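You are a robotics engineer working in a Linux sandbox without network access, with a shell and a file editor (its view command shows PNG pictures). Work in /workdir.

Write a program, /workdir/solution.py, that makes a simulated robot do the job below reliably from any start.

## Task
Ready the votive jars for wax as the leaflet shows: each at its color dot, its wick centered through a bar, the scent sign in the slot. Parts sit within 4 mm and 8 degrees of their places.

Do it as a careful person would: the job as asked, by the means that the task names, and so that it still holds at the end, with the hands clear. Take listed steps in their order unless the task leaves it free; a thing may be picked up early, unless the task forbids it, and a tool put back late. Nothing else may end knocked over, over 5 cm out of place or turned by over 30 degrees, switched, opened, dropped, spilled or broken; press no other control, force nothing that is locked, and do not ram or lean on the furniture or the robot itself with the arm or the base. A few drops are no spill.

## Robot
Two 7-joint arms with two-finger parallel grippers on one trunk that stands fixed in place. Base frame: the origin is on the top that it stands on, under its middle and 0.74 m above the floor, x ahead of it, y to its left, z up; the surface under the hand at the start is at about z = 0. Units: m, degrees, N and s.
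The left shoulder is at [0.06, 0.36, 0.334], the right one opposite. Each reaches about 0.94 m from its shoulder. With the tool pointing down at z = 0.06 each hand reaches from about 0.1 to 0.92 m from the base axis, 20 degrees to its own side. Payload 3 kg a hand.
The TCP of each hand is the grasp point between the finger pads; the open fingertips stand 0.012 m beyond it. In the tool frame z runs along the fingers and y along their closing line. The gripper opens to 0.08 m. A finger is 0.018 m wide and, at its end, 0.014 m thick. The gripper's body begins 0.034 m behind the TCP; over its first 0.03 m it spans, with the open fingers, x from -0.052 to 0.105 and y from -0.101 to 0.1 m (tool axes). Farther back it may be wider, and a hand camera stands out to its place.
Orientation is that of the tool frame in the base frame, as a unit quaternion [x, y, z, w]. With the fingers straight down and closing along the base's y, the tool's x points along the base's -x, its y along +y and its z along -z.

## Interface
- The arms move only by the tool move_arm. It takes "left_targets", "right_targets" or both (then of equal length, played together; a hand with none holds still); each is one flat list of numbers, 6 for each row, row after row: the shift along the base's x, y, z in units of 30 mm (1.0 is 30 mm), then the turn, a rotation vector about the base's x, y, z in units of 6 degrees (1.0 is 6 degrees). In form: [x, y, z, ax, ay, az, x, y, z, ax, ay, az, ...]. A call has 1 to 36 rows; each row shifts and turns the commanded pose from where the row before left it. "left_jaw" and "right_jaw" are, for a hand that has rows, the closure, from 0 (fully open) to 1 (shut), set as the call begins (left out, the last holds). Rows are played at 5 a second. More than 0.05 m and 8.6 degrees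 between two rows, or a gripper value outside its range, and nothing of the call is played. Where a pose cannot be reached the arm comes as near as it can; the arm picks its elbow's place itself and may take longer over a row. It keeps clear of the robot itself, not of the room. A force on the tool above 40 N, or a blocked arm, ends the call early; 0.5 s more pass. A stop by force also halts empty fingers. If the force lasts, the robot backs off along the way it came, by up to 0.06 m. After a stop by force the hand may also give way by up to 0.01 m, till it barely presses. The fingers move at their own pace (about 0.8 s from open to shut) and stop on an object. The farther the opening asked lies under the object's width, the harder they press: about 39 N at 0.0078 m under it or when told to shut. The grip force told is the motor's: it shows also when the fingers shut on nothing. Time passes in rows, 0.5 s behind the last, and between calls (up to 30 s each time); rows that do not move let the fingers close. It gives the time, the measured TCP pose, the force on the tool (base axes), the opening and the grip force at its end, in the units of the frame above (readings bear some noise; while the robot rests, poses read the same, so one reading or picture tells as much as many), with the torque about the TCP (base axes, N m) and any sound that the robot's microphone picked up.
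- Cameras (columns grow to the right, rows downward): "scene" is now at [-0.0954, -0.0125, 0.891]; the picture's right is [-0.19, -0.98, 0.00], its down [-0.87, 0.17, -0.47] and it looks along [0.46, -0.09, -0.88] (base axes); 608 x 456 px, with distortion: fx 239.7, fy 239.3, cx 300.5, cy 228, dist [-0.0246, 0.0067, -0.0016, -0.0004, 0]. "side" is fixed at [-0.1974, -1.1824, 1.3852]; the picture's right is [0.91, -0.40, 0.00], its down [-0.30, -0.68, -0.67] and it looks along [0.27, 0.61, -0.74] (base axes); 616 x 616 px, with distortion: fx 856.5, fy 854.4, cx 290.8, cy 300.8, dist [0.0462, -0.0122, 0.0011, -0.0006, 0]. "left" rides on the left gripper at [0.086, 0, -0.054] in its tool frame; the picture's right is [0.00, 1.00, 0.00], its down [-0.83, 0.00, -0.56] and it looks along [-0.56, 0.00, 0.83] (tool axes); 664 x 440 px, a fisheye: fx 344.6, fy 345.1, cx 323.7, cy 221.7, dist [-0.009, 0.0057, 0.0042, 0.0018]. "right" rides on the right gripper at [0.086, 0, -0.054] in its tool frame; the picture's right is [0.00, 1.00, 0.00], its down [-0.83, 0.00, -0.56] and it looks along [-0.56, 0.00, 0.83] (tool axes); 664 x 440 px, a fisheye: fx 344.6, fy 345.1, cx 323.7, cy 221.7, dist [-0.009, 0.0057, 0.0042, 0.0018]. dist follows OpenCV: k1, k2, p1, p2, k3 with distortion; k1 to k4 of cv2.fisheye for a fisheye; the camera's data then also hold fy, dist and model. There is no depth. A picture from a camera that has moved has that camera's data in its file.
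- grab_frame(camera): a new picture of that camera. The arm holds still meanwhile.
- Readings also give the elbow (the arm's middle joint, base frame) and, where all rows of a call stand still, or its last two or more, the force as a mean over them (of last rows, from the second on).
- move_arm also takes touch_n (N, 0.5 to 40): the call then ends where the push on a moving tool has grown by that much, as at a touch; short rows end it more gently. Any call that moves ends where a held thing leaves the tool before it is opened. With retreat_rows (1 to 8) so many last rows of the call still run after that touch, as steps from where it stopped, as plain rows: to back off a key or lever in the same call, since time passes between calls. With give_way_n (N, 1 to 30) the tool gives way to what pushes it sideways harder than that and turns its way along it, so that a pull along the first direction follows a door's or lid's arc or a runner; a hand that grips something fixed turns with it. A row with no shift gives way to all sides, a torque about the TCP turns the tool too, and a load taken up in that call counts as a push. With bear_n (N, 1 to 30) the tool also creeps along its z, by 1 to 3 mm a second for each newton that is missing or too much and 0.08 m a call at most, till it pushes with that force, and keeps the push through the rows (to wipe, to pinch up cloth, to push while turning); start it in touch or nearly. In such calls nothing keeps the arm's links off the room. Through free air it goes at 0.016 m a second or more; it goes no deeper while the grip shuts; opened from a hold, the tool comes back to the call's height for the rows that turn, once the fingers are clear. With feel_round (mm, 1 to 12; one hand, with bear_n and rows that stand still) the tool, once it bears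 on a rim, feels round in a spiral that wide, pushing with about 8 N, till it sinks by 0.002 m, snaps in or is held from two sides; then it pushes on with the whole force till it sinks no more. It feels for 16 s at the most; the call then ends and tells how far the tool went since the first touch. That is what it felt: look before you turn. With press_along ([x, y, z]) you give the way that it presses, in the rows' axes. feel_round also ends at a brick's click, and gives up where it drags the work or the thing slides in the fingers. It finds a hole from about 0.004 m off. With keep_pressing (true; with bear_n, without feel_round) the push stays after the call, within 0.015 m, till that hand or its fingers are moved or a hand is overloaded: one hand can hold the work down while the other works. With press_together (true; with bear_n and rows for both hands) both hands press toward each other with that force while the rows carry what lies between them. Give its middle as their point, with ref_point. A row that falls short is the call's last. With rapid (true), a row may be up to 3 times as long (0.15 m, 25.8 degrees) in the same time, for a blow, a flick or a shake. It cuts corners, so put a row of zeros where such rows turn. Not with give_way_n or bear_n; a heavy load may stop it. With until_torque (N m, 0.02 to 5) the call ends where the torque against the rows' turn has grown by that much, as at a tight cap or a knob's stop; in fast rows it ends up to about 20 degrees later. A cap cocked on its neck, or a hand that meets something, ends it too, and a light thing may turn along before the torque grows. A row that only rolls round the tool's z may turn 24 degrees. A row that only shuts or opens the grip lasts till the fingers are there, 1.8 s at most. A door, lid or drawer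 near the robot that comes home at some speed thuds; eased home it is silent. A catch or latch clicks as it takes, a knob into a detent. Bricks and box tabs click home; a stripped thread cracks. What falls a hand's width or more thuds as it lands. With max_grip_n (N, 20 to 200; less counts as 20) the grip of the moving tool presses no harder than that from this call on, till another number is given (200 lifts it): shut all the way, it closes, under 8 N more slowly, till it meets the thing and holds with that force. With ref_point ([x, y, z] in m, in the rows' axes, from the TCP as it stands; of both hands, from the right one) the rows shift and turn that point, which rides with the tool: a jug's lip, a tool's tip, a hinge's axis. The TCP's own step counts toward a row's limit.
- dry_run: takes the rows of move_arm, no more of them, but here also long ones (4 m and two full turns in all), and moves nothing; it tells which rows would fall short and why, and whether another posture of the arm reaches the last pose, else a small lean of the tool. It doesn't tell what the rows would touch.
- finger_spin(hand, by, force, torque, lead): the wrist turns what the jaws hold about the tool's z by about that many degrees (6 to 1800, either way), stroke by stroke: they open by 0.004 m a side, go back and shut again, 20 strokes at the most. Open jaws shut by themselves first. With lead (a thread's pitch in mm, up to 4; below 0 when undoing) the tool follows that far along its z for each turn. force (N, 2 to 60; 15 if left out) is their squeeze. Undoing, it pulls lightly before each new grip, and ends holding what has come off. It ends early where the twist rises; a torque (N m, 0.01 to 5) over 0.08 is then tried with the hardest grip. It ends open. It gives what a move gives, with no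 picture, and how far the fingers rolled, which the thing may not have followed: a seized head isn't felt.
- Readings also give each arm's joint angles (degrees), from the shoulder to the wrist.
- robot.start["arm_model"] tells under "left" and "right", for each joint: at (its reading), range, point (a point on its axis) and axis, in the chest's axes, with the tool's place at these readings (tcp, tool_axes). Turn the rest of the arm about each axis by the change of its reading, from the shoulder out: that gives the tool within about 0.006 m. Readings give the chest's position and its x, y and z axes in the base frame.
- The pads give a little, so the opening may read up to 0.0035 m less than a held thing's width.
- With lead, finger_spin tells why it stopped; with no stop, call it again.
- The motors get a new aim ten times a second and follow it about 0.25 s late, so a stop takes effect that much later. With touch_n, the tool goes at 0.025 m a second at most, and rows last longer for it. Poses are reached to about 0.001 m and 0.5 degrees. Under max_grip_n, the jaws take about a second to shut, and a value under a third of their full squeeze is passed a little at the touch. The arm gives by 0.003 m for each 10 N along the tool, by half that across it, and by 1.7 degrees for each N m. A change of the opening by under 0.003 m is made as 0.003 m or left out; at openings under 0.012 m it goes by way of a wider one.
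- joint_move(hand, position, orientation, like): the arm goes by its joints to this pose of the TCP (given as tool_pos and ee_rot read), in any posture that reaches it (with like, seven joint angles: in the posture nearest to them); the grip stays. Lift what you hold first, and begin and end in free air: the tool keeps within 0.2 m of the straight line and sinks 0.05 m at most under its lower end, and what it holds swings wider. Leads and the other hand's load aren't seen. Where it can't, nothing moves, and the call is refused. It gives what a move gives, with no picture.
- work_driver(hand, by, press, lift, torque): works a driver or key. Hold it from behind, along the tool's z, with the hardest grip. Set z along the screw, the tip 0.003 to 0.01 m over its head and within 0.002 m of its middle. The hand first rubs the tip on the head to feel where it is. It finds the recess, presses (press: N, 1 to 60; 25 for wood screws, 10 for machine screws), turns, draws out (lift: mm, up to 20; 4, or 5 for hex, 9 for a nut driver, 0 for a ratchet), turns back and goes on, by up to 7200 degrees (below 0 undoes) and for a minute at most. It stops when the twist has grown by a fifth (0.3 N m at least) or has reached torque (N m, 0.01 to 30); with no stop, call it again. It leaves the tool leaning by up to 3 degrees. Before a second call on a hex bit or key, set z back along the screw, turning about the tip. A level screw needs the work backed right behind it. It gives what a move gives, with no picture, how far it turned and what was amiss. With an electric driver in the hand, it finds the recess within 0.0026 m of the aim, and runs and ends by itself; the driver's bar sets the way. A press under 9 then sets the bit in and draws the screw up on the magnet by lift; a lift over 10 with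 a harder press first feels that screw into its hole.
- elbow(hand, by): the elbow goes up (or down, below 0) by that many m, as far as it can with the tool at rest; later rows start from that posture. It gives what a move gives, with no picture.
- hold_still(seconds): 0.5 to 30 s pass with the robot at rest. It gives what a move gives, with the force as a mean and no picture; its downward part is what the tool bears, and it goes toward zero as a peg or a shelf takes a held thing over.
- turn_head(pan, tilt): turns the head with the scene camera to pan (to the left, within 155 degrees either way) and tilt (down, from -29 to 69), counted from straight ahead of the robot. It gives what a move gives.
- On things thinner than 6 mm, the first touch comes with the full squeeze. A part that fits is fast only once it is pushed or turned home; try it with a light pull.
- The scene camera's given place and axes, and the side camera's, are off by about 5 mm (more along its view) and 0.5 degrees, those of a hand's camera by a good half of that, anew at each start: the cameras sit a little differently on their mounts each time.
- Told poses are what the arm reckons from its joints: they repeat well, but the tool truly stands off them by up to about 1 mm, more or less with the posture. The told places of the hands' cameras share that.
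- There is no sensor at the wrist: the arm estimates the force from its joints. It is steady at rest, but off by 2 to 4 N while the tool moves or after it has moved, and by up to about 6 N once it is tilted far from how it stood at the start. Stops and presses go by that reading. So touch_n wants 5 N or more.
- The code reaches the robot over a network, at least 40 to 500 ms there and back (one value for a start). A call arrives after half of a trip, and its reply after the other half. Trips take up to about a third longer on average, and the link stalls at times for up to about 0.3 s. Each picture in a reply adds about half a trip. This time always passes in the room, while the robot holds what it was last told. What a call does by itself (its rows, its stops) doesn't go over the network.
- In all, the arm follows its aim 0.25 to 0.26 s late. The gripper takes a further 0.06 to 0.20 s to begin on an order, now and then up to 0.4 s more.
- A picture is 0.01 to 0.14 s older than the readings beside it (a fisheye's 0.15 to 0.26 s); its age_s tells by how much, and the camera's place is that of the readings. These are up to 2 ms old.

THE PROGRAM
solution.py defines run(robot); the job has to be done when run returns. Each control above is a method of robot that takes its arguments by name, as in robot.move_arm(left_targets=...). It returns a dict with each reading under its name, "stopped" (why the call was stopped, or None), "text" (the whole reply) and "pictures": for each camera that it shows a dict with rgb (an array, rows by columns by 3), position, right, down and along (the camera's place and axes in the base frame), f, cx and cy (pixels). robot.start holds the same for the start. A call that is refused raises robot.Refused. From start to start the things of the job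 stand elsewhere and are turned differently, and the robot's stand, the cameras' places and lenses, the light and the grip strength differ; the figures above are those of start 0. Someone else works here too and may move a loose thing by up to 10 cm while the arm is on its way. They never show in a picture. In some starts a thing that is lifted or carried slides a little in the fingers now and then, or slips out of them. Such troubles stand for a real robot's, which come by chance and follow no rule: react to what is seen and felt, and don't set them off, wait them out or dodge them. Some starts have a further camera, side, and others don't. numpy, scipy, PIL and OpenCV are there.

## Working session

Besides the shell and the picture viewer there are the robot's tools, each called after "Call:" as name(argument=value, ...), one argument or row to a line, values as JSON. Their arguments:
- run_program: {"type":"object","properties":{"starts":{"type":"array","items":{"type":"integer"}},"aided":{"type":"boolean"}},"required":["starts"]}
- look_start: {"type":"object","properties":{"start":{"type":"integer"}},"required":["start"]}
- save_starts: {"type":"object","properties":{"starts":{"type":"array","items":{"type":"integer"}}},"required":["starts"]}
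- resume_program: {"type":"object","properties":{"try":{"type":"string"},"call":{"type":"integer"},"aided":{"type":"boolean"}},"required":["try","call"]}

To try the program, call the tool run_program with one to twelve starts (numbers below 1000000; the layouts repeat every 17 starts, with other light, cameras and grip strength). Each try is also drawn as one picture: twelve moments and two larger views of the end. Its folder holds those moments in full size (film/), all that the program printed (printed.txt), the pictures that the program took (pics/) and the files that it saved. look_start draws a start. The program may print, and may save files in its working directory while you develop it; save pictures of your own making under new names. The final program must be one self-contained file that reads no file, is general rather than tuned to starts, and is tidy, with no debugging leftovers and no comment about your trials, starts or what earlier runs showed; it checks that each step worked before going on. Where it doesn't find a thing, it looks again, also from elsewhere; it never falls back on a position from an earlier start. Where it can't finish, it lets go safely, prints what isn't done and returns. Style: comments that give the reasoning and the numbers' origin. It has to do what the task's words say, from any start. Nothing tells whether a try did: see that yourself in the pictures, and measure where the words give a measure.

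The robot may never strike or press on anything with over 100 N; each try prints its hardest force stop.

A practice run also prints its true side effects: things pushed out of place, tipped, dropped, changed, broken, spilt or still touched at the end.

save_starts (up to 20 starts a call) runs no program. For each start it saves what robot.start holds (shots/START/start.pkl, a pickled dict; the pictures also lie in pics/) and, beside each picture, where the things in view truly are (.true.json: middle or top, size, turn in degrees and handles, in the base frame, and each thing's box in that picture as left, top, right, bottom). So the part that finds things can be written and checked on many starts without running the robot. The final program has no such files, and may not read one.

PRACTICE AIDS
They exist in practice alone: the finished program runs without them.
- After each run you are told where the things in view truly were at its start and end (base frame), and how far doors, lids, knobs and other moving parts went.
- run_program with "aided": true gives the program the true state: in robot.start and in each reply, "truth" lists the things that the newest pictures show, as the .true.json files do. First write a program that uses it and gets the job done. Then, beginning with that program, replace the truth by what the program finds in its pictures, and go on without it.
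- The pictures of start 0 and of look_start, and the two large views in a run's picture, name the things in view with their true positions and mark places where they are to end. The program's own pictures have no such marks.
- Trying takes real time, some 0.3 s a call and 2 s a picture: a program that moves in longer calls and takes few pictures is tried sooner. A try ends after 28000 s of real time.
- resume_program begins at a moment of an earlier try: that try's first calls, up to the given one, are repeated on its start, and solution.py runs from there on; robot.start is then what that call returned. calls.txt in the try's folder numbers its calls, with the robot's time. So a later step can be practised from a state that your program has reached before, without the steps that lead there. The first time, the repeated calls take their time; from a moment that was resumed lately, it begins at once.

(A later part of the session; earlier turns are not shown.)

```bash
cd /workdir; cat src/40_vision.py
```

```text
# ----------------------------------------------------------------------------
# Seeing. A thing is first sought by its colour, then its outline is fitted to edges.
# ----------------------------------------------------------------------------

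def camera_pose(picture):
    left, _, right = np.linalg.svd(np.array([picture[k] for k in ("right", "down", "along")]).T)
    return pose_of(picture["position"], left @ right)


def ramp(values, low, high):
    return np.clip((values - low) / (high - low), 0, 1)


def colour_maps(image):
    """How much each pixel looks like each material, in a picture where the tray is white.

    Hues are shares of the brightness, so shade changes little. Measured (red, yellow):
    table (0.10, 0.05), bars (0.07, 0.09), amber (0.20, 0.18), green (-0.26, 0.19),
    blue (-0.10, -0.28); the table has a third of the tray's brightness.
    """
    total = image.sum(2) + 0.05
    red, yellow = (image[..., 0] - image[..., 1]) / total, (image[..., 1] - image[..., 2]) / total
    warm, bright = red + yellow, total / 3
    maps = {"amber": ramp(warm, 0.22, 0.30) * ramp(yellow, 0.09, 0.13) * ramp(red, 0.11, 0.15),
            "green": ramp(-red, 0.04, 0.10) * ramp(yellow, 0.0, 0.05) * ramp(-warm, -0.14, -0.08),
            "blue": ramp(-yellow, 0.05, 0.13) * ramp(-warm, 0.10, 0.18),
            "tan": (ramp(yellow - 0.6 * red, 0.012, 0.04) * ramp(red, 0.02, 0.045)
                    * ramp(-red, -0.17, -0.13) * ramp(bright, 0.2, 0.35)),
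            "cream": ramp(-np.hypot(red, yellow), -0.10, -0.06) * ramp(bright, 0.48, 0.62),
            "dark": (ramp(-np.hypot(red + 0.015, yellow + 0.025), -0.09, -0.05)
                     * ramp(-bright, -0.46, -0.36)),
            "olive": ramp(-red, 0.01, 0.04) * ramp(yellow, 0.11, 0.16) * ramp(warm, 0.03, 0.08)}
    # A thin wick is told from the table's sheen by being lighter than what lies round it.
    # Before the tray, which is as light, it only stands out as a thin line.
    blue, greyish = image[..., 2], ramp(-np.hypot(red, yellow), -0.14, -0.09)
    around, beside = (cv2.medianBlur(np.clip(blue * 160, 0, 255).astype(np.uint8), width) / 160
                      for width in (61, 15))
    maps["pale"] = greyish * ramp(blue - np.minimum(around, 0.45), 0.08, 0.2)
    maps["thin"] = greyish * ramp(np.abs(blue - beside), 0.04, 0.12) * ramp(blue, 0.3, 0.42)
    maps["dot"] = np.maximum.reduce([maps[colour] for colour in COLOURS])
    return {name: values.astype(np.float32) for name, values in maps.items()}


def sample(image, pixels):
    flat = np.asarray(pixels, np.float32).reshape(-1, 2)
    rows = np.pad(flat, ((0, -len(flat) % 256 or 256), (0, 0))).reshape(-1, 256, 2)
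    values = cv2.remap(image, rows, None, cv2.INTER_LINEAR, borderMode=cv2.BORDER_REPLICATE)
    return values.reshape(-1, *image.shape[2:])[:len(flat)].reshape(pixels.shape[:-1]
                                                                    + image.shape[2:])


def silhouette(outline, eyes):
    """Which edge points show from which eye, and their outward directions across the view."""
    rays = outline[:, POINT] - eyes[:, None]
    facing = [(rays * outline[:, face]).sum(2) < 0 for face in (FACE, OTHER_FACE)]
    # An edge that runs toward the eye crowds all its points into a few pixels.
    crosswise = np.abs((unit(rays) * outline[:, TANGENT]).sum(2)) < 0.95
    eye, edge = np.nonzero((facing[0] != facing[1]) & crosswise)
    outward = unit(np.cross(outline[edge, TANGENT], rays[eye, edge]))
    return eye, edge, outward * np.sign((outward * outline[edge, OUTWARD]).sum(1))[:, None]


class Camera:
    """What is learnt about a hand's camera during the job."""

    def __init__(self):
        self.mount_error = np.eye(4)    # from the told pose to the true one
        self.white = None               # the tray's colour in its pictures


class View:
    """One fisheye picture, with the robot's solids as they stood when it was taken."""

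    def __init__(self, picture, told, camera, screens):
        self.picture, self.told, self.camera, self.screens = picture, told, camera, screens
        self.focal = np.array([picture["f"], picture["fy"]])
        self.centre = np.array([picture["cx"], picture["cy"]])
        self.size = np.array(picture["rgb"].shape[1::-1])
        # The lens as a table from the angle off the axis to the radius in the picture.
        self.angles = np.linspace(0, 1.4, 700)
        self.radii = self.angles * np.polyval([*picture["dist"][::-1], 1], self.angles ** 2)
        self.grid = np.stack(np.meshgrid(*[np.arange(0, n, 4) for n in self.size]), -1)
        self.free = ~self.covered(screens)
        rgb = picture["rgb"].astype(np.float32)
        if camera.white is None:
            camera.white = self._tray_colour(rgb)
        self.image = cv2.GaussianBlur(rgb / camera.white, (0, 0), 0.7)
        self.maps = colour_maps(self.image)

    def _tray_colour(self, rgb):
        """Tray and leaflet are the lightest things on the table."""
        points = self.on_level(self.grid, 0)
        colours = rgb[::4, ::4][self.free & within_table(points) & (np.abs(points[..., 1]) < 0.45)]
        lightness = colours.min(1)
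        return np.median(colours[lightness > 0.9 * np.percentile(lightness, 96)], 0)

    @property
    def pose(self):
        return self.told @ self.camera.mount_error

    def to_pixels(self, local):
        side = np.hypot(local[..., 0], local[..., 1]) + 1e-12
        radius = np.interp(np.arctan2(side, local[..., 2]), self.angles, self.radii)
        return self.centre + self.focal * local[..., :2] * (radius / side)[..., None]

    def to_rays(self, pixels):
        offsets = (pixels - self.centre) / self.focal
        angle = np.interp(norm(offsets), self.radii, self.angles)[..., None]
        return np.concatenate([unit(offsets) * np.sin(angle), np.cos(angle)], -1)

    def project(self, points):
        return self.to_pixels(apply(inverse(self.pose), points))

    def on_level(self, pixels, z):
        pose = self.pose
        rays = self.to_rays(pixels) @ pose[:3, :3].T
        return pose[:3, 3] + rays * ((z - pose[2, 3]) / np.minimum(rays[..., 2:], -1e-3))

    def inside(self, pixels, margin=4):
        # The picture's corners lie outside the lens's circle.
        return (((pixels > margin) & (pixels < self.size - 1 - margin)).all(-1)
                & (norm((pixels - self.centre) / self.focal) < 1.08))

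    def hidden(self, points, solids):
        return hidden_from(self.pose[:3, 3], points, solids)

    def covered(self, solids):
        """Every fourth pixel: whether one of the solids stands before the table there."""
        points = self.on_level(self.grid, 0).reshape(-1, 3)
        return self.hidden(points, solids).reshape(self.grid.shape[:2])

    def find_edges(self, shape, pose, reach, solids):
        """Seeks the picture's edge within reach (pixels) of each visible point of the outline."""
        relative = inverse(self.pose) @ pose
        _, edge, outward = silhouette(shape.outline, inverse(relative)[None, :3, 3])
        outline = shape.outline[edge]
        pixels = self.to_pixels(apply(relative, outline[:, POINT]))
        own = placed(shape.solids, pose, -0.0006)
        seen = self.inside(pixels) & ~self.hidden(apply(pose, outline[:, POINT]),
                                                  self.screens + solids + own)
        outline, outward, pixels = outline[seen], outward[seen], pixels[seen]
        across = unit(self.to_pixels(apply(relative, outline[:, POINT] + 1e-4 * outward)) - pixels)
        offsets = np.arange(-reach - 3, reach + 3.1, 0.5)
        line = pixels[:, None] + offsets[:, None] * across[:, None]
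        sideways = across[:, None, ::-1] * (1.2, -1.2)
        profile = sum(sample(self.image, line + i * sideways) for i in (-1, 0, 1)) / 3
        likeness = sample(self.maps[shape.colour], line)
        # Slope and colour step at each offset within reach, and one more on either side.
        slope = norm(profile[:, 7:-3] - profile[:, 3:-7])
        inner = np.maximum.reduce([likeness[:, i:i - 10] for i in (0, 2, 4)])
        step = (inner - likeness[:, 10:])[:, 1:-1]
        before, here, after = slope[:, :-2], slope[:, 1:-1], slope[:, 2:]
        offsets = offsets[6:-6]
        # The grain of the pictures makes slopes up to about 0.03.
        merit = ((here >= before) & (here > after) & (here > 0.03)) * here / (here + 0.06)
        merit = merit * np.clip(0.5 + step * (outline[:, INSET, 2:] > 0), 0.25, None)
        best = (merit * np.exp(-(offsets / reach) ** 2)).argmax(1)
        pick = np.arange(len(best)), best
        # A parabola through the steepest sample and its neighbours places the edge between them.
        bend = np.minimum((before - 2 * here + after)[pick], -1e-9)
        offset = offsets[best] + 0.25 * (before - after)[pick] / bend
        found = merit[pick] > 0.05
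        rays = self.to_rays(pixels + offset[:, None] * across)
        normals = unit(np.cross(outline[:, TANGENT] @ relative[:3, :3].T, rays))
        normals *= np.sign((normals @ relative[:3, :3] * outward).sum(1))[:, None]
        inner, outer = [sample(self.maps[shape.colour], self.to_pixels(apply(
            relative, outline[:, POINT] + outward * by))) for by in (-outline[:, INSET, 2:], 0.003)]
        return Edges(outline[found, POINT], normals[found], offset[found], len(outline),
                     (inner - outer)[outline[:, INSET, 2] > 0])


class Patches:
    """Where a view shows a colour, apart from what the robot and the known solids cover."""

    def __init__(self, view, colour, solids):
        self.view, self.likeness = view, view.maps[colour]
        self.free = (view.free & ~view.covered(placed(solids, np.eye(4), 0.002))).astype(np.float32)
        # The blurred rim of a known thing must not pass for a thin one.
        clear = np.pad(cv2.resize(self.free, None, fx=4, fy=4)[1:, 1:] > 0.99, (0, 1))
        self.unclaimed = self.likeness * clear[:view.size[1], :view.size[0]]
        self._grown = {}

    def shows(self, pixels):
        return self.view.inside(pixels) & (sample(self.free, pixels / 4) > 0.9)

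    def grown(self, radius):
        if radius not in self._grown:
            disc = cv2.getStructuringElement(cv2.MORPH_ELLIPSE, (2 * radius + 1,) * 2)
            self._grown[radius] = cv2.dilate(self.unclaimed, disc)
        return self._grown[radius]

    def match(self, shape, poses, slack):
        """For each pose, the summed step of colour across the outline, and the points seen.

        With slack, the outline may be off by about that much.
        """
        outline, view = shape.outline[shape.outline[:, INSET, 2] > 0][::3], self.view
        relative = inverse(view.pose) @ poses
        eyes = -np.einsum("nji,nj->ni", relative[:, :3, :3], relative[:, :3, 3])
        which, edge, outward = silhouette(outline, eyes)
        points = np.einsum("nij,nj->ni", relative[which, :3, :3], outline[edge, POINT])
        points += relative[which, :3, 3]
        outward = np.einsum("nij,nj->ni", relative[which, :3, :3], outward)
        inner = view.to_pixels(points - outward * outline[edge, INSET, 2:])
        outer = view.to_pixels(points + outward * (0.002 + slack))
        grow = round(view.focal[0] * slack / np.median(norm(relative[:, :3, 3])))
        seen = self.shows(outer)
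        step = (sample(self.grown(grow), inner) - sample(self.likeness, outer)) * seen
        return np.bincount(which, step, len(poses)), np.bincount(which, seen, len(poses))


# Points of a shape, the planes through the camera in which the picture shows them, how far
# (pixels) from where they were expected, how many were sought, and the steps of colour there.
Edges = collections.namedtuple("Edges", "points normals offsets sought steps")
# A fitted pose, the share of its visible outline that lies on edges, the mean step of
# colour across it, and how many points of it were visible.
Fit = collections.namedtuple("Fit", "pose sharp colour points")


def within_table(points):
    """The part of the table that the arms can work on."""
    return (points[..., 0] > -0.03) & (points[..., 0] < 0.72) & (np.abs(points[..., 1]) < 0.85)


def fit_outline(shape, pose, views, solids, slack, frame=None, reaches=(5, 3, 2, 2), camera=None):
    """Least squares of the outline against the views' edges.

    slack holds what is expected of the pose's error: three shifts (m) and three turns
    (degrees) in the given frame. With camera, that camera's mount is fitted too.
    """
    frame = shift(*apply(pose, shape.middle)) if frame is None else frame
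    # After the pose come the pixels by which blur and glare make the thing look larger all
    # round, and the mount, which is told to about 4 mm and half a degree.
    spread = np.r_[slack[:3], np.radians(slack[3:]), 0.5, [0.004] * 3, np.radians([0.5] * 3)]
    count = 13 if camera else 7
    total = np.zeros(13)
    if camera:
        total[7:] = np.r_[camera.mount_error[:3, 3],
                          Rotation.from_matrix(camera.mount_error[:3, :3]).as_rotvec()]
    for reach in reaches:
        found = [view.find_edges(shape, pose, reach, solids) for view in views]
        for _ in range(3):
            matrix, vector = np.diag(spread ** -2.0), -total / spread ** 2
            for view, edges in zip(views, found):
                local = apply(inverse(view.pose) @ pose, edges.points)
                normals = edges.normals * (view.focal[0] / norm(local))[:, None]
                misses = (normals * local).sum(1) + total[6]
                to_frame = inverse(frame) @ view.pose
                turned = normals @ to_frame[:3, :3].T
                slopes = np.c_[turned, np.cross(apply(to_frame, local), turned),
                               np.ones(len(local)), -normals, -np.cross(local, normals)]
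                slopes[:, 7:] *= view.camera is camera
                # Neighbouring edge points err together, so each counts as good to a pixel.
                weights = 1 / (1 + (misses / (0.3 * reach)) ** 2)
                matrix += slopes.T @ (slopes * weights[:, None])
                vector -= slopes.T @ (misses * weights)
            step = np.linalg.solve(matrix[:count, :count], vector[:count])
            total[:count] += step
            pose = frame @ nudge(step) @ inverse(frame) @ pose
            if camera:
                camera.mount_error = nudge(total[7:])
    return rate(shape, pose, views, solids)


def rate(shape, pose, views, solids):
    found = [view.find_edges(shape, pose, 2, solids) for view in views]
    sought = sum(edges.sought for edges in found)
    offsets = np.concatenate([edges.offsets for edges in found])
    # Blur and glare may make it look larger or smaller all round, by about half a pixel.
    bias = np.clip(offsets.sum() / (len(offsets) + 1), -0.5, 0.5)
    sharp = (np.abs(offsets - bias) < 1.2).sum() / max(sought, 1)
    steps = np.concatenate([edges.steps for edges in found])
    return Fit(pose, sharp, steps.sum() / max(len(steps), 1), sought)


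def colour_scores(shape, poses, patches, slack):
    steps, counts = np.hstack([np.sum([each.match(shape, part, slack) for each in patches], 0)
                               for part in np.array_split(poses, 1 + len(poses) // 3000)])
    # A pose that shows little should not win by a few lucky points.
    return steps / (counts + 3 + 3 * len(patches))


def shaken(shape, poses, slack, random):
    """The poses, each shifted and turned about its middle at random by about slack."""
    steps, result = random.normal(size=(len(poses), 6)) * slack, poses.copy()
    turns = Rotation.from_rotvec(steps[:, 3:], degrees=True).as_matrix()
    result[:, :3, :3] = turns @ poses[:, :3, :3]
    result[:, :3, 3] += steps[:, :3] + (poses - result)[:, :3, :3] @ shape.middle
    return result


def climb(shape, poses, patches, slack, crowd=150):
    """The best match in colour near the given poses, by ever closer random trials."""
    # Colour doesn't tell a millimetre, so what is known that well is left as it is.
    random, slack = np.random.default_rng(0), slack * (slack > 0.001)
    for scale in (1, 0.6, 0.35, 0.2, 0.1):
        parents = poses[random.integers(len(poses), size=crowd)]
        trials = np.concatenate([poses, shaken(shape, parents, slack * scale, random)])
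        scores = colour_scores(shape, trials, patches, min(0.006, max(slack[:3]) * scale / 2))
        poses = trials[np.argsort(-scores)[:6]]
    return poses[0]


def quality(fit):
    """A thing in plain view gets 1.0 to 1.4, an outline laid at random about 0.5."""
    return fit.sharp + fit.colour / 2


def evidence(fit):
    """Grows with the length of outline explained."""
    return fit.points * (quality(fit) - 0.5)


def is_sure(fit):
    """Before the cream tray, glass and wicks make hardly any step of colour.

    The fewer points show, the better they have to fit.
    """
    return fit.points > 3 and max(quality(fit), fit.sharp) > 0.74 + 1 / (fit.points + 1)


def is_gone(fit):
    """Stray edges meet up to a third of the outline of a thing that isn't there."""
    return fit.sharp < 0.4


def likeliest(expected, other):
    """The expected fit, unless the other one is clearly better, and not by hiding a poor part."""
    shows_enough = other.points > 0.6 * expected.points and evidence(other) > evidence(expected)
    return other if shows_enough and quality(other) > quality(expected) + 0.1 else expected


def follow(shape, pose, views, solids, slack):
    """Fits a shape that is expected near a pose."""
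    patches = [Patches(view, shape.colour, []) for view in views]
    return likeliest(*(fit_outline(shape, start, views, solids, slack, reaches=(8, 5, 3, 2))
                       for start in (pose, climb(shape, pose[None], patches, slack))))


def fit_held(shape, expected, tool, view, solids):
    """Fits a held thing. Between the pads it can only slide and turn about the closing line."""
    firm = [fit_outline(shape, expected, [view], solids,
                        np.array([5e-4, 0.001, 5e-4, 0.5, 0.5, 0.5]), tool, (reach, 3, 2))
            for reach in (3, 7)]
    slides = [tool @ turn("y", angle) @ inverse(tool) for angle in (0, -4, 4, -9, 9)]
    slides += [shift(z=-0.004) @ slide for slide in slides[:3]]
    slides += [shift(*x * tool[:3, 0]) for x in (-0.003, 0.003)]
    slid = [fit_outline(shape, slide @ expected, [view], solids,
                        np.array([0.002, 0.001, 0.002, 0.5, 4, 0.5]), tool, reaches=(7, 4, 3, 2))
            for slide in slides]
    # Most of the outline would slide along itself; what runs along the closing line tells.
    telling = copy.copy(shape)
    telling.outline = shape.outline[np.abs(
        shape.outline[:, TANGENT] @ expected[:3, :3].T @ tool[:3, 1]) > 0.7]

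    def merit(fit):
        part = rate(telling, fit.pose, [view], solids)
        distance, angle = shape.error(fit.pose, expected)
        return (quality(fit) + part.sharp * part.points / (part.points + 2)
                - 20 * distance - angle / 60)

    firm, best = max(firm, key=merit), max(slid, key=merit)
    if merit(best) > merit(firm) + 0.1: note('held?', firm, round(merit(firm),2), best, round(merit(best),2))
    has_slid = is_sure(best) and best.points >= 15 and merit(best) > merit(firm) + 0.15
    return best if has_slid else firm


def flat_slack(shape, pose, shift_by, turn_by):
    """The slack of a thing that lies on a level top, whose height the arm tells to 1 mm."""
    stands = shape.is_round and abs(pose[2, 2]) > 0.9
    return np.array([shift_by, shift_by, 0.0007, 0.1, 0.1, 0.01 if stands else turn_by])


def at_height_of(pose, fit):
    """A top's height is known better than it is seen: small changes would only add up."""
    rise = (fit.pose - pose)[2, 3]
    return fit._replace(pose=shift(z=-rise) @ fit.pose) if abs(rise) < 0.002 else fit


def candidates_at_rest(shape, rest, patches, area):
    """Poses of a shape in one of its rests, wherever the views show the colour of its spot."""
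    spot, places = rest.spot, []
    for each in patches:
        view = each.view
        width = 1 + round(view.focal[0] * shape.spot_size / (view.pose[2, 3] - spot[2]))
        small = cv2.morphologyEx(each.unclaimed, cv2.MORPH_TOPHAT, np.ones((width, width)))
        places.append(view.on_level(np.argwhere(small > 0.5)[:, ::-1], spot[2]))
    places, cell = np.vstack(places), max(0.005, shape.spot_size / 10)
    places = np.unique((places[area(places), :2] / cell).round(), axis=0) * cell
    places, votes = np.c_[places, np.full(len(places), spot[2])], 0
    # Most of the views that show a place have to show the colour there.
    for each in patches:
        pixels = each.view.project(places)
        votes += each.shows(pixels) * (sample(each.grown(4), pixels) - 0.5)
    spun = np.array([turn("z", yaw) @ shift(*-spot[:2]) @ rest.pose
                     for yaw in range(0, rest.period or 1, 15)])
    poses = np.repeat(spun[None], (votes > 0).sum(), 0)
    poses[:, :, :2, 3] += places[votes > 0, None, :2]
    return poses.reshape(-1, 4, 4)


def settled(shape, flat, views, solids):
    """The level fit, unless it is poor, the thing touches another, and a leaning fit is better."""
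    if (flat.sharp > 0.8 or len(views) < 2
            or clearance(flat.pose[None], shape.solids, solids, 0.01)[0] > 0.006):
        return flat
    about, fits = shift(*apply(flat.pose, shape.middle)), []
    for tilt in [np.eye(4)] + [shift(z=0.002) @ turn(axis, angle)
                               for axis in "xy" for angle in (-10, 10)]:
        fits.append(fit_outline(shape, about @ tilt @ inverse(about) @ flat.pose, views, solids,
                                np.array([0.003] * 3 + [6, 6, 3]), reaches=(8, 5, 3, 2)))
    return likeliest(flat, max(fits, key=quality))


def best_fit_near(shape, poses, rests, scores, patches, solids):
    """Tries each way of lying among the poses, the usual one first, and each end for end."""
    views, fits = [each.view for each in patches], []
    reach = max(0.004, shape.spot_size / 15)
    for index in range(len(shape.rests)):
        own = np.where(rests == index, scores, -1)
        best = [poses[i] for i in np.argsort(-own)[:12] if own[i] > 0.5 * scores.max()]
        trials = []
        for pose in best[:1] + [pose for pose in best if apart(pose, best[0])[1] > 60][:1]:
            slack = flat_slack(shape, pose, reach, 8)
            trials.append(fit_outline(shape, climb(shape, pose[None], patches, slack, crowd=60),
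                                      views, solids, slack))
        if trials:
            fit = at_height_of(best[0], max(trials, key=evidence))
            may_lean = shape.grips and quality(fit) > 0.6
            fits.append(settled(shape, fit, views, solids) if may_lean else fit)
    return functools.reduce(likeliest, fits)


def search(shape, views, solids, count=1, area=within_table):
    """Up to count fits of a shape at rest on the table, apart from the known solids."""
    spots = [Patches(view, shape.spot_colour, solids) for view in views]
    groups = [candidates_at_rest(shape, rest, spots, area) for rest in shape.rests]
    rests = np.repeat(np.arange(len(groups)), [len(group) for group in groups])
    poses, plain, doubtful, scores = np.concatenate(groups), [], [], None
    for _ in range(count + 3):
        if scores is None and len(poses):
            patches = [Patches(view, shape.colour, solids) for view in views]
            scores = colour_scores(shape, poses, patches, max(0.004, shape.spot_size / 20))
            poses, rests, scores = (values[scores > 0.2] for values in (poses, rests, scores))
        if not len(poses):
            break
        # Poses that overlap the best one are rivals for the same patch of colour.
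        frames = poses @ shape.solids[0].pose
        best = frames[scores.argmax()]
        near = clearance(poses, shape.solids[:1], placed(shape.solids[:1], poses[scores.argmax()]),
                         0.02) < 0.012
        keep = ~near | (norm((frames - best)[:, :3, 3]) > 0.02)
        fit = best_fit_near(shape, poses[near], rests[near], scores[near], patches, solids)
        poses, rests, scores = poses[keep], rests[keep], scores[keep]
        if quality(fit) > 1:
            # What it covers is spoken for, so the other poses are scored anew.
            plain.append(fit)
            solids, scores = solids + placed(shape.solids, fit.pose), None
        elif is_sure(fit) and fit.colour > 0.1 and fit.points >= 15:
            doubtful.append(fit)
    # A doubtful fit counts only if it has a place and a colour of its own.
    found = sorted(plain, key=evidence, reverse=True)
    for fit in sorted(doubtful, key=evidence, reverse=True):
        patches = [Patches(view, shape.colour, solids) for view in views]
        if colour_scores(shape, fit.pose[None], patches, 0.002)[0] > 0.2 and all(
                clearance(fit.pose[None], shape.solids, placed(shape.solids, other.pose), 0.01)[0]
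                > -0.001 for other in found):
            found.append(fit)
            solids = solids + placed(shape.solids, fit.pose)
    return found[:count]


def candidates_anyhow(shape, patches, solids, centre):
    """Poses, in any attitude near a point, that fill room where the views agree on the colour."""
    cell, random = 0.004, np.random.default_rng(0)
    corner, counts = np.r_[centre[:2] - 0.18, 0.002], np.array([90, 90, 30])
    points, votes = corner + cell * np.indices(counts).reshape(3, -1).T, 0
    for each in patches:
        pixels = each.view.project(points)
        seen = each.shows(pixels) & ~each.view.hidden(points, solids)
        votes += seen * (2 * sample(each.grown(3), pixels) - 1)
    anchors, votes = points[votes > 1.2], votes.reshape(counts)
    if not len(anchors):
        return np.zeros((0, 4, 4))
    core = np.vstack([apply(solid.pose, solid.samples) for solid in shape.solids])
    core = shape.middle + 0.9 * (core[::max(1, len(core) // 20)] - shape.middle)

    def score(poses):
        cells = ((apply(poses, core) - corner) / cell).round().astype(int)
        within = cells.clip(0, counts - 1)
        return np.where((cells == within).all(2), votes[tuple(within.T)].T, -1).mean(1)

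    poses = np.tile(np.eye(4), (60000, 1, 1))
    poses[:, :3, :3] = Rotation.from_quat(random.normal(size=(len(poses), 4))).as_matrix()
    poses[:, :3, 3] = random.choice(anchors, len(poses)) - np.einsum(
        "nij,nj->ni", poses[:, :3, :3], random.choice(core, len(poses)))
    poses = poses[np.argsort(-score(poses))[:400]]
    for scale in (1, 1, 0.6, 0.6, 0.3, 0.3):
        slack = scale * np.array([0.005] * 3 + [10] * 3)
        trials = np.array([poses] + [shaken(shape, poses, slack, random) for _ in range(30)])
        poses = trials[np.argmax([score(each) for each in trials], 0), np.arange(len(poses))]
    return poses[np.argsort(-score(poses))]


def search_anyhow(shape, views, solids, masks, centre):
    """The best fit, if any, of a shape that has fallen on or against other things near a point.

    Colour is disregarded where one of the masks (solids) shows.
    """
    if shape is WICK:
        shape = copy.copy(shape)
        shape.colour = "thin"
    patches = [Patches(view, shape.colour, masks) for view in views]
    slack, random, fits = np.array([0.003] * 3 + [5] * 3), np.random.default_rng(0), []

    def fitted(pose):
        return fit_outline(shape, pose, views, solids, slack, reaches=(8, 5, 3, 2))

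    def touches(pose, play):
        return clearance(pose[None], shape.solids, solids, 0.02)[0] < play

    poses = list(candidates_anyhow(shape, patches, solids, centre))
    while poses and len(fits) < 16:
        first = poses[0]
        if touches(first, 0.008):
            fits.append(fitted(climb(shape, first[None], patches, slack, crowd=60)))
        poses = [pose for pose in poses if np.any(np.greater(shape.error(pose, first), (0.01, 20)))]
    # Colour tells where it is better than which way round, so the edges have the last word.
    flips = [shift(*shape.middle) @ turn(axis, angle) @ shift(*-shape.middle)
             for axis in "xy" for angle in range(45, 360, 45)]
    for _ in range(3 if fits else 0):
        fits += map(fitted, max(fits, key=evidence).pose @ flips)
        copies = np.array([max(fits, key=evidence).pose] * 16)
        fits += map(fitted, shaken(shape, copies, slack, random))
    fits = [fit for fit in fits if is_sure(fit) and fit.points > 40 and touches(fit.pose, 0.004)]
    return sorted(fits, key=evidence)[-1:]


def sprig_up(pose, views, solids):
    """The sign's outline is the same upside down, but its green sprig is in the upper half."""
    sprig = [(x, 0, z) for x in (-0.005, 0, 0.005) for z in np.arange(0.036, 0.055, 0.003)]

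    def greenness(trial):
        points = apply(trial, sprig)
        return sum(sample(view.maps["green"], view.project(points))
                   @ ~view.hidden(points, solids + view.screens) for view in views)

    return max((pose, pose @ shift(z=SIGN_HEIGHT) @ turn("y", 180)), key=greenness)
```

```bash
cd /workdir/dev; python3 m1.py 051_start216 0 1 2 3 4 5; cat off.py; cat ../runs/051_start216/notes.txt | head -30; cat ../src/80_job.py
```

```text
# offline harness: loads the program's source and turns logs into Views
import glob, pickle, time, sys
exec(''.join(open(f).read() for f in sorted(glob.glob('/workdir/src/*.py'))))
from mont import mont
def note(*a): pass
np.set_printoptions(precision=3,suppress=True,linewidth=200)
START=pickle.load(open('/workdir/shots/0/start.pkl','rb'))
MODELS={h:ArmModel(START['arm_model'][h],START['chest position']) for h in HANDS}
def tool_of(r,h): return pose_of(r[h+'_tool_pos'],Rotation.from_quat(r[h+'_ee_rot']).as_matrix())
def views_of(run,first=(2,6),white=None):
    L=pickle.load(open(f'/workdir/runs/{run}/log.pkl','rb')); cams={h:Camera() for h in HANDS}; out=[None]*len(L)
    if white is not None:
        for c in cams.values(): c.white=np.array(white,np.float32)
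    for i in list(first)+[i for i in range(len(L)) if i not in first]:
        tag,h,p,r=L[i]
        if h not in HANDS: continue
        o=HANDS[1-HANDS.index(h)]
        sc=placed(HAND_BODY[:3]+fingers(r[h+'_opening']),tool_of(r,h),0.002)+MODELS[o].links(r[o+'_joint angles'])+placed(HAND_BODY+fingers(r[o+'_opening']),tool_of(r,o),0.002)+MODELS[h].links(r[h+'_joint angles'])[:7]+placed(MODELS[h].pedestal+MODELS[o].pedestal+HEAD_POST,np.eye(4),0.006)
        v=View(p,pose_of(r[h+'_tool_pos'],(camera_pose(p)@inverse(CAMERA_MOUNT))[:3,:3])@CAMERA_MOUNT,cams[h],sc); v.r=r; v.hand=h; v.tag=tag; out[i]=v
    return out,cams
def draw(v,things,solids=(),img=None,sc=1):
    im=cv2.resize(v.picture['rgb'][:,:,::-1].copy(),None,fx=sc,fy=sc,interpolation=cv2.INTER_CUBIC) if img is None else img
    for shape,pose in things:
        _,e,_=silhouette(shape.outline,(inverse(pose)@v.pose)[None,:3,3]); P=apply(pose,shape.outline[e,POINT])
        hid=v.hidden(P,v.screens+list(solids)+placed(shape.solids,pose,-0.0006))
        for (x,y),h in zip(v.project(P),hid):
            x,y=int(round((x+.5)*sc-.5)),int(round((y+.5)*sc-.5))
            if 0<=x<im.shape[1] and 0<=y<im.shape[0]: cv2.circle(im,(x,y),1 if sc>1 else 0,(255,0,0) if h else (255,0,255),-1)
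    return im
def classes(v):
    pal=dict(amber=(0,128,255),green=(0,255,0),blue=(255,0,0),tan=(0,255,255),pale=(255,255,255),dark=(255,0,255))
    im=sum(v.maps[k][...,None]*np.array(c) for k,c in pal.items())
    fr=cv2.resize(v.free.astype(np.float32),None,fx=4,fy=4)[:440,:664,None]
    return np.clip(im*(0.4+0.6*fr)+30*(1-fr),0,255).astype(np.uint8)
[12 p0 15s cpu4] unwind right [ 32.3 4.2 7.5 110.6 20.4 92.6 35.9] 0.17 [ 40.1 4.2 -0.5 110.6 20.8 92.8 35.5] [0.38 0.0012 0.3457]
[14 p0 19s cpu4] unwind right [ 14. -37.1 -14.7 145.2 -9.7 63.9 4.9] 0.91 [ -2. -35.8 -1. 145.4 0.1 63.1 -3.4] [ 0.4445 -0.3802 0.3936]
[15 p0 20s cpu4] unwind right [ -2. -35.8 -1.1 145.4 -0.2 63.1 -3.1] 0.07 [ -2. -35.8 -1.1 145.4 -0.2 63.1 -3.1] [ 0.4446 -0.3804 0.3931]
[35 p5 42s cpu6] TROUBLE the right camera's views of the tray do not agree
[41 p5 53s cpu6] unwind right [-16. -25.3 12.4 113.9 2.2 120.8 -5.8] 0.51 [ -0. -24.6 0.2 113.9 -0.1 120.7 -0.1] [ 0.3591 -0.3592 0.5193]
[42 p5 55s cpu6] unwind right [ -0.1 -24.6 0.3 113.9 -0.1 120.7 -0.3] 0.01 [ -0.1 -24.6 0.3 113.9 -0.1 120.7 -0.3] [ 0.359 -0.3591 0.5194]
[66 p11 84s cpu9] TROUBLE the right camera's views of the tray do not agree
[72 p11 95s cpu9] unwind right [-19.6 -25.6 14.8 113.7 3. 121. -6.9] 0.62 [ -3.6 -24.6 2.7 113.8 0.7 120.8 -1.2] [ 0.3595 -0.36 0.5205]
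[73 p11 97s cpu9] unwind right [ -3.3 -24.5 2.5 113.7 0.5 120.8 -1.2] 0.1 [ 0.7 -24.5 -0.6 113.7 -0.1 120.8 0.2] [ 0.3595 -0.3601 0.5203]
[97 p17 128s cpu12] TROUBLE the right camera's views of the tray do not agree
[103 p17 140s cpu12] unwind right [-22.1 -25.5 16.9 113.3 3.2 121.3 -7.8] 0.69 [ -6.1 -24.2 4.8 113.4 0.9 121.1 -2.1] [ 0.3606 -0.3592 0.5203]
[104 p17 141s cpu12] unwind right [ -6.1 -24.2 4.8 113.3 0.9 121. -2. ] 0.19 [ 1.9 -24.1 -1.3 113.3 -0.2 121. 0.8] [ 0.3612 -0.359 0.5204]
[128 p23 173s cpu14] TROUBLE the right camera's views of the tray do not agree
[134 p23 184s cpu14] unwind right [-25.3 -26.4 19.2 113.9 3.6 120.9 -9.5] 0.81 [ -9.3 -24.8 7.2 114. 1.2 120.6 -3.6] [ 0.3595 -0.3599 0.5188]
[135 p23 186s cpu14] unwind right [ -8.9 -24.9 6.9 114.1 1.1 120.6 -3.5] 0.28 [ -0.9 -24.7 0.8 114.1 -0.1 120.6 -0.7] [ 0.3591 -0.3601 0.5189]
[136 p23 187s cpu14] unwind right [ -2.6 -24.5 2.1 113.9 0.2 120.6 -1.3] 0.08 [ 1.4 -24.5 -1. 113.9 -0.4 120.6 0.1] [ 0.3599 -0.3601 0.5189]
[160 p29 216s cpu17] TROUBLE the right camera's views of the tray do not agree
[166 p29 228s cpu17] unwind right [-20.2 -25.8 15.4 113.8 2.9 120.7 -7.2] 0.65 [ -4.2 -24.7 3.3 113.8 0.5 120.5 -1.4] [ 0.3599 -0.3594 0.5201]
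[167 p29 229s cpu17] unwind right [ -3.7 -24.6 3.1 113.8 0.3 120.5 -1.4] 0.13 [ 0.3 -24.6 0. 113.8 -0.3 120.5 -0. ] [ 0.3601 -0.3592 0.5199]
[191 p35 259s cpu19] TROUBLE the right camera's views of the tray do not agree
[197 p35 270s cpu20] unwind right [-23.9 -26.3 18. 113.8 3.5 120.9 -8.7] 0.77 [ -7.9 -24.8 6. 113.9 1.1 120.6 -2.8] [ 0.3597 -0.3599 0.5201]
[198 p35 271s cpu20] unwind right [ -7.6 -24.7 5.8 113.8 0.8 120.6 -2.9] 0.24 [ 0.4 -24.5 -0.3 113.8 -0.4 120.6 -0.1] [ 0.36 -0.3606 0.5198]
[199 p35 272s cpu20] unwind right [ 0.3 -24.6 -0.1 113.8 -0.3 120.6 -0.2] 0.01 [ 0.3 -24.6 -0.1 113.8 -0.3 120.6 -0.2] [ 0.3599 -0.3601 0.5201]
[223 p41 303s cpu22] TROUBLE the right camera's views of the tray do not agree
[229 p41 315s cpu22] unwind right [-18.9 -25.2 14.6 113.5 2.6 120.9 -6.6] 0.6 [ -2.9 -24.2 2.4 113.5 0.3 120.7 -0.9] [ 0.3608 -0.3589 0.52 ]
[230 p41 317s cpu22] unwind right [ -4.5 -24.3 3.7 113.5 0.5 120.8 -1.5] 0.15 [ -0.5 -24.2 0.6 113.5 -0.1 120.8 -0.1] [ 0.3605 -0.3587 0.5203]
[254 p47 346s cpu25] TROUBLE the right camera's views of the tray do not agree
[260 p47 358s cpu25] unwind right [-22.3 -25.9 16.8 113.7 3.3 121. -8.5] 0.7 [ -6.3 -24.6 4.7 113.8 0.9 120.8 -2.7] [ 0.3595 -0.36 0.5204]
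[261 p47 359s cpu25] unwind right [ -7.1 -24.5 5.4 113.5 1.1 120.9 -2.7] 0.22 [ 0.9 -24.4 -0.7 113.5 -0. 120.9 0.1] [ 0.36 -0.36 0.5206]
[285 p53 391s cpu27] TROUBLE the right camera's views of the tray do not agree


# ----------------------------------------------------------------------------
# The job
# ----------------------------------------------------------------------------

MOST_STEPS, MOST_TROUBLES = 50, 10      # ten moves and four inspections do it if all goes well
RIGHTING = 4                            # a cost; an easy move costs under 1, a tight one about 3

STAGES = {**dict.fromkeys(JARS.values(), 0), WICK: 1, BAR: 2, SIGN: 3}     # the leaflet's order
ALL_STAGES = 4

Seat = collections.namedtuple("Seat", "name shape pose stage")


def seats_on(tray, views):
    """The leaflet's steps: jars at their dots, a wick in each, a bar over each, the sign."""
    ys = RECESS_SPACING * np.array([1, 0, -1])
    dots = apply(tray, [(DOT_X, y, TRAY_TOP) for y in ys])
    shown = [(view, view.project(dots)) for view in views]
    votes = {colour: sum(view.inside(pixels) * sample(view.maps[colour], pixels)
                         for view, pixels in shown) for colour in COLOURS}
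    colours = max(itertools.permutations(COLOURS),
                  key=lambda order: sum(votes[colour][i] for i, colour in enumerate(order)))
    seats = []
    for colour, y in zip(colours, ys):
        jar = tray @ shift(0, y, RECESS_FLOOR)
        seats += [Seat(f"{colour} jar at its dot", JARS[colour], jar, 0),
                  Seat(f"wick in the {colour} jar", WICK, jar @ shift(z=JAR_FLOOR), 1),
                  Seat(f"bar on the {colour} jar", BAR, jar @ shift(z=JAR_HEIGHT - BAR_NOTCH), 2)]
    slot = tray @ shift(SLOT_X, 0, SLOT_FLOOR) @ SIGN_FACING
    return sorted(seats + [Seat("sign in the slot", SIGN, slot, 3)], key=lambda seat: seat.stage)


class Job:
    def __init__(self, robot):
        self.bench = Bench(robot)
        self.handler = Handler(self.bench)
        self.seats, self.foreseen_things = [], []
        self.stage = 0
        self.mishaps = (Trouble, robot.Refused)

    def occupant(self, seat):
        for thing in self.bench.all(seat.shape):
            distance, angle = seat.shape.error(thing.pose, seat.pose)
            if distance < 0.003 and angle < 6:
                return thing
        return None

    def open_seats(self):
        return [seat for seat in self.seats if not self.occupant(seat)]

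    def loose(self, shape):
        seated = [self.occupant(seat) for seat in self.seats]
        return [thing for thing in self.bench.all(shape) if thing not in seated]

    def goals(self, shape):
        """The open seats for a shape or, while none is open, all of them."""
        return ([seat.pose for seat in self.open_seats() if seat.shape is shape]
                or [seat.pose for seat in self.seats if seat.shape is shape])

    def ways_to_seat(self, things, crowd=()):
        """What has fallen over is better stood up first, to be taken anew with a surer grip."""
        shape = things[0].shape
        plans = [plan._replace(cost=plan.cost + RIGHTING * shape.rest_of(plan.thing.pose).steps)
                 for plan in self.handler.plans(things, self.goals(shape), crowd)]
        return sorted(plans, key=lambda plan: plan.cost)

    def ways_to_rest(self, thing, steps, avoid=()):
        """Moves to a free place on the table, to lie so many regrips from the usual way."""
        rests = [rest for rest in thing.shape.rests if rest.steps == steps]
        return self.handler.plans([thing], self.handler.table_goals(thing, rests, avoid))

    def later_cost(self, shape, pose):
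        """What it will cost to seat a thing from a pose, if it is the last of its stage."""
        stage = STAGES[shape]
        gone = [seat.shape for seat in self.seats if seat.stage <= stage]
        things = [thing for thing in self.bench.things if thing.shape not in gone]
        things += [Thing(seat.shape, seat.pose) for seat in self.seats if seat.stage < stage]
        crowd = [solid for seat in self.seats if seat.stage == stage
                 for solid in placed(seat.shape.solids, seat.pose)]
        with self.bench.imagining(things):
            plans = self.ways_to_seat([Thing(shape, pose)], crowd)
        return plans[0].cost if plans else np.inf

    def onward_cost(self, thing, pose):
        """What it will cost to go on with a thing that has been set aside to a pose."""
        shape, steps = thing.shape, thing.shape.rest_of(pose).steps
        with self.bench.imagining([each for each in self.bench.things if each is not thing]):
            plans = self.ways_to_rest(Thing(shape, pose), steps - 1) if steps else []
            return plans[0].cost + steps if plans else self.later_cost(shape, pose)

    def ways_aside(self, thing, avoid=()):
        """Moves to a free place on the table that bring a thing nearer to its seat."""
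        for steps in range(thing.shape.rest_of(thing.pose).steps + 1):
            plans, onward = self.ways_to_rest(thing, steps, avoid), {}
            for plan in plans:
                # Planning onward is slow, so it ends once there are a few good places.
                if id(plan.goal) not in onward and np.isfinite([*onward.values()]).sum() < 4:
                    onward[id(plan.goal)] = self.onward_cost(thing, plan.goal)
            plans = [plan._replace(cost=plan.cost + onward[id(plan.goal)]) for plan in plans
                     if np.isfinite(onward.get(id(plan.goal), np.inf))]
            if plans:
                return sorted(plans, key=lambda plan: plan.cost)
        return []

    def over(self, shape, pose):
        """The parts that a shape would meet on its way straight up from a pose."""
        poses = np.array([shift(z=height) @ pose for height in np.arange(0, 0.1, 0.008)])
        return [thing for thing in self.bench.parts()
                if clearance(poses, shape.solids, thing.solids(), 0.01).min() < 0.002]

    def in_the_way(self, seat):
        """The parts that are in or over a seat, apart from those that it rests on."""
        below = [self.occupant(other) for other in self.seats if other.stage < seat.stage]
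        return [thing for thing in self.over(seat.shape, seat.pose) if thing not in below]

    def burden(self, thing):
        """The parts that are in or on a thing, and would come up with it."""
        return [other for other in self.over(thing.shape, thing.pose)
                if STAGES[other.shape] > STAGES[thing.shape]
                and other.middle[2] > thing.middle[2] - 0.005]

    def hemming(self, thing):
        """As few parts as have to go before a hand can get at a thing; None if that won't do."""
        def is_free(gone):
            with self.bench.imagining([each for each in self.bench.things if each not in gone]):
                return (np.isfinite(self.handler.taking_cost(thing))
                        or self.handler.ways_to_push(thing))

        gone = [] if is_free([]) else [other for other in self.bench.parts() if other is not thing]
        if not is_free(gone):
            return None
        # What lies lowest in a stack is the most work to move, so it is the first to be spared.
        for other in sorted(gone, key=lambda other: (STAGES[other.shape],
                                                     -norm(other.middle - thing.middle))):
            fewer = [each for each in gone if each is not other]
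            gone = fewer if is_free(fewer) else gone
        return gone + [each for other in gone + [thing] for each in self.burden(other)
                       if each is not thing]

    def ways_to_free(self, thing):
        """Moves that set a thing aside, or push it out, or take away what hems it in."""
        hemming = self.hemming(thing)
        if hemming == []:
            return self.ways_aside(thing) or self.handler.ways_to_push(thing)
        tries = (self.ways_aside(other, [thing])
                 for other in hemming or [] if not self.burden(other))
        return next(filter(None, tries), [])

    def ways_ahead(self, stage):
        """What the hand could hardly get at beside the filled tray is moved while it can."""
        for shape in dict.fromkeys(seat.shape for seat in self.open_seats()):
            for thing in self.loose(shape):
                if thing in self.foreseen_things:
                    continue
                cost, is_due = self.later_cost(shape, thing.pose), STAGES[shape] == stage
                if cost > 3: note('later', thing.shape.name, thing.middle, round(cost, 2))
                if np.isinf(cost):
                    plans = (is_due and self.ways_to_fill([thing])) or self.ways_to_free(thing)
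                else:
                    plans = [plan for plan in self.ways_aside(thing) if plan.cost < cost
                             ] if cost > 4.5 and not is_due else []
                if plans:
                    return plans
                self.foreseen_things.append(thing)
        return []

    def ways_to_fill(self, things):
        """Moves of one of these things of a kind to a seat that nothing else is in the way of."""
        blockers = {id(seat.pose): self.in_the_way(seat) for seat in self.open_seats()
                    if seat.shape is things[0].shape}
        return [plan for plan in self.ways_to_seat(things)
                if set(blockers[id(plan.goal)]) <= {plan.thing} and not self.burden(plan.thing)]

    def next_plans(self):
        """The moves that may come next, best first."""
        stage = self.open_seats()[0].stage
        plans = self.ways_ahead(stage)
        if plans:
            return plans
        seats = [seat for seat in self.open_seats() if seat.stage == stage]
        kinds = [self.loose(shape) for shape in dict.fromkeys(seat.shape for seat in seats)]
        plans = [plan for things in kinds if things for plan in self.ways_to_fill(things)]
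        if plans and min(plan.cost for plan in plans) > RIGHTING:
            plans += [plan for thing in itertools.chain(*kinds)
                      if thing.shape.rest_of(thing.pose).steps for plan in self.ways_aside(thing)]
        # The topmost of what is in the way goes first.
        hindering = sorted((thing for seat in seats for thing in self.in_the_way(seat)),
                           key=lambda thing: -thing.middle[2])
        for thing in itertools.chain(hindering, *kinds):
            plans = plans or self.ways_to_free(thing)
        return sorted(plans, key=lambda plan: plan.cost)

    def inspect(self):
        """Looks from several sides whether all that has been seated is still in place."""
        seated = [thing for thing in map(self.occupant, self.seats) if thing]
        latest = [thing for thing in seated if thing.shape is seated[-1].shape]
        views = self.bench.views_of(latest[len(latest) // 2], 3)
        self.bench.check(seated if views else [], views, strict=True)

    def reconsider(self, seat):
        """What seems to be just out of its seat is seen from all round before it is redone."""
        for thing in self.loose(seat.shape):
            distance, angle = seat.shape.error(thing.pose, seat.pose)
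            if distance < 0.01 and angle < 15 and not thing.is_vouched:
                views = self.bench.views_of(thing, 4)
                seen, thing.pose = thing.pose, seat.shape.nearest(seat.pose, thing.pose)
                note('RECONSIDER', seat.name, round(distance * 1000, 1), round(angle))
                if not (views and is_sure(self.bench.refit(thing, views))):
                    thing.pose = seen
                thing.is_vouched = True

    def step(self):
        """Does the next thing that is needed; tells whether the job is done."""
        bench = self.bench
        if not self.seats:
            self.seats = seats_on(*bench.survey())
            if bench.missing():
                bench.find_lost()
        for arm in bench.arms:
            if arm.load:
                self.handler.empty_hand(arm)
        if bench.lost or any(not self.loose(seat.shape) for seat in self.open_seats()[:1]):
            bench.find_lost()
        for jar in bench.jars():
            if jar.is_doubtful and abs(jar.pose[2, 2]) > 0.98:
                with contextlib.suppress(NoWay):
                    self.handler.feel_mouth(jar)
        for seat in self.open_seats():
            self.reconsider(seat)
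        # Each stage is inspected before the next can hide a fault or hinder its mending.
        stage = min((seat.stage for seat in self.open_seats()), default=ALL_STAGES)
        if stage > self.stage:
            self.inspect()
            self.stage = stage
            return False
        self.stage = stage
        if stage == ALL_STAGES:
            return True
        plans = self.next_plans()
        if not self.handler.move(plans):
            # What seems out of reach may have been seen wrongly, so it is looked for anew.
            seat = self.open_seats()[0]
            for thing in [plans[0].thing] if plans else self.loose(seat.shape):
                bench.lose(thing)
            bench.shunned.clear()
            raise Trouble(f"no way was found to put the {seat.name}")
        return False

    def work(self):
        troubles = 0
        for _ in range(MOST_STEPS):
            try:
                if self.step():
                    return
            except self.mishaps as trouble:
                note('TROUBLE', trouble)
                troubles += 1
                if troubles > MOST_TROUBLES:
                    raise
                print(f"Trying again, since {trouble}.")
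        raise Trouble("too many moves were needed")

    def stand_clear(self):
        """Empties the hands and takes them away from the work."""
        for arm in sorted(self.bench.arms, key=lambda arm: arm.is_parked):
            try:
                if arm.load:
                    self.handler.empty_hand(arm)
            except self.mishaps:
                self.handler.set_down(arm)
            with contextlib.suppress(*self.mishaps):
                arm.rise_clear()
                arm.park()


def run(robot):
    job = Job(robot)
    try:
        job.work()
    except Exception as reason:     # whatever went wrong, the hands have to let go safely
        print(f"Giving up, since {reason}.")
    job.stand_clear()
    undone = [seat.name for seat in job.open_seats()] if job.seats else ["all of the job"]
    print(f"Not done: {', '.join(undone)}." if undone else "The jars are ready for wax.")
```

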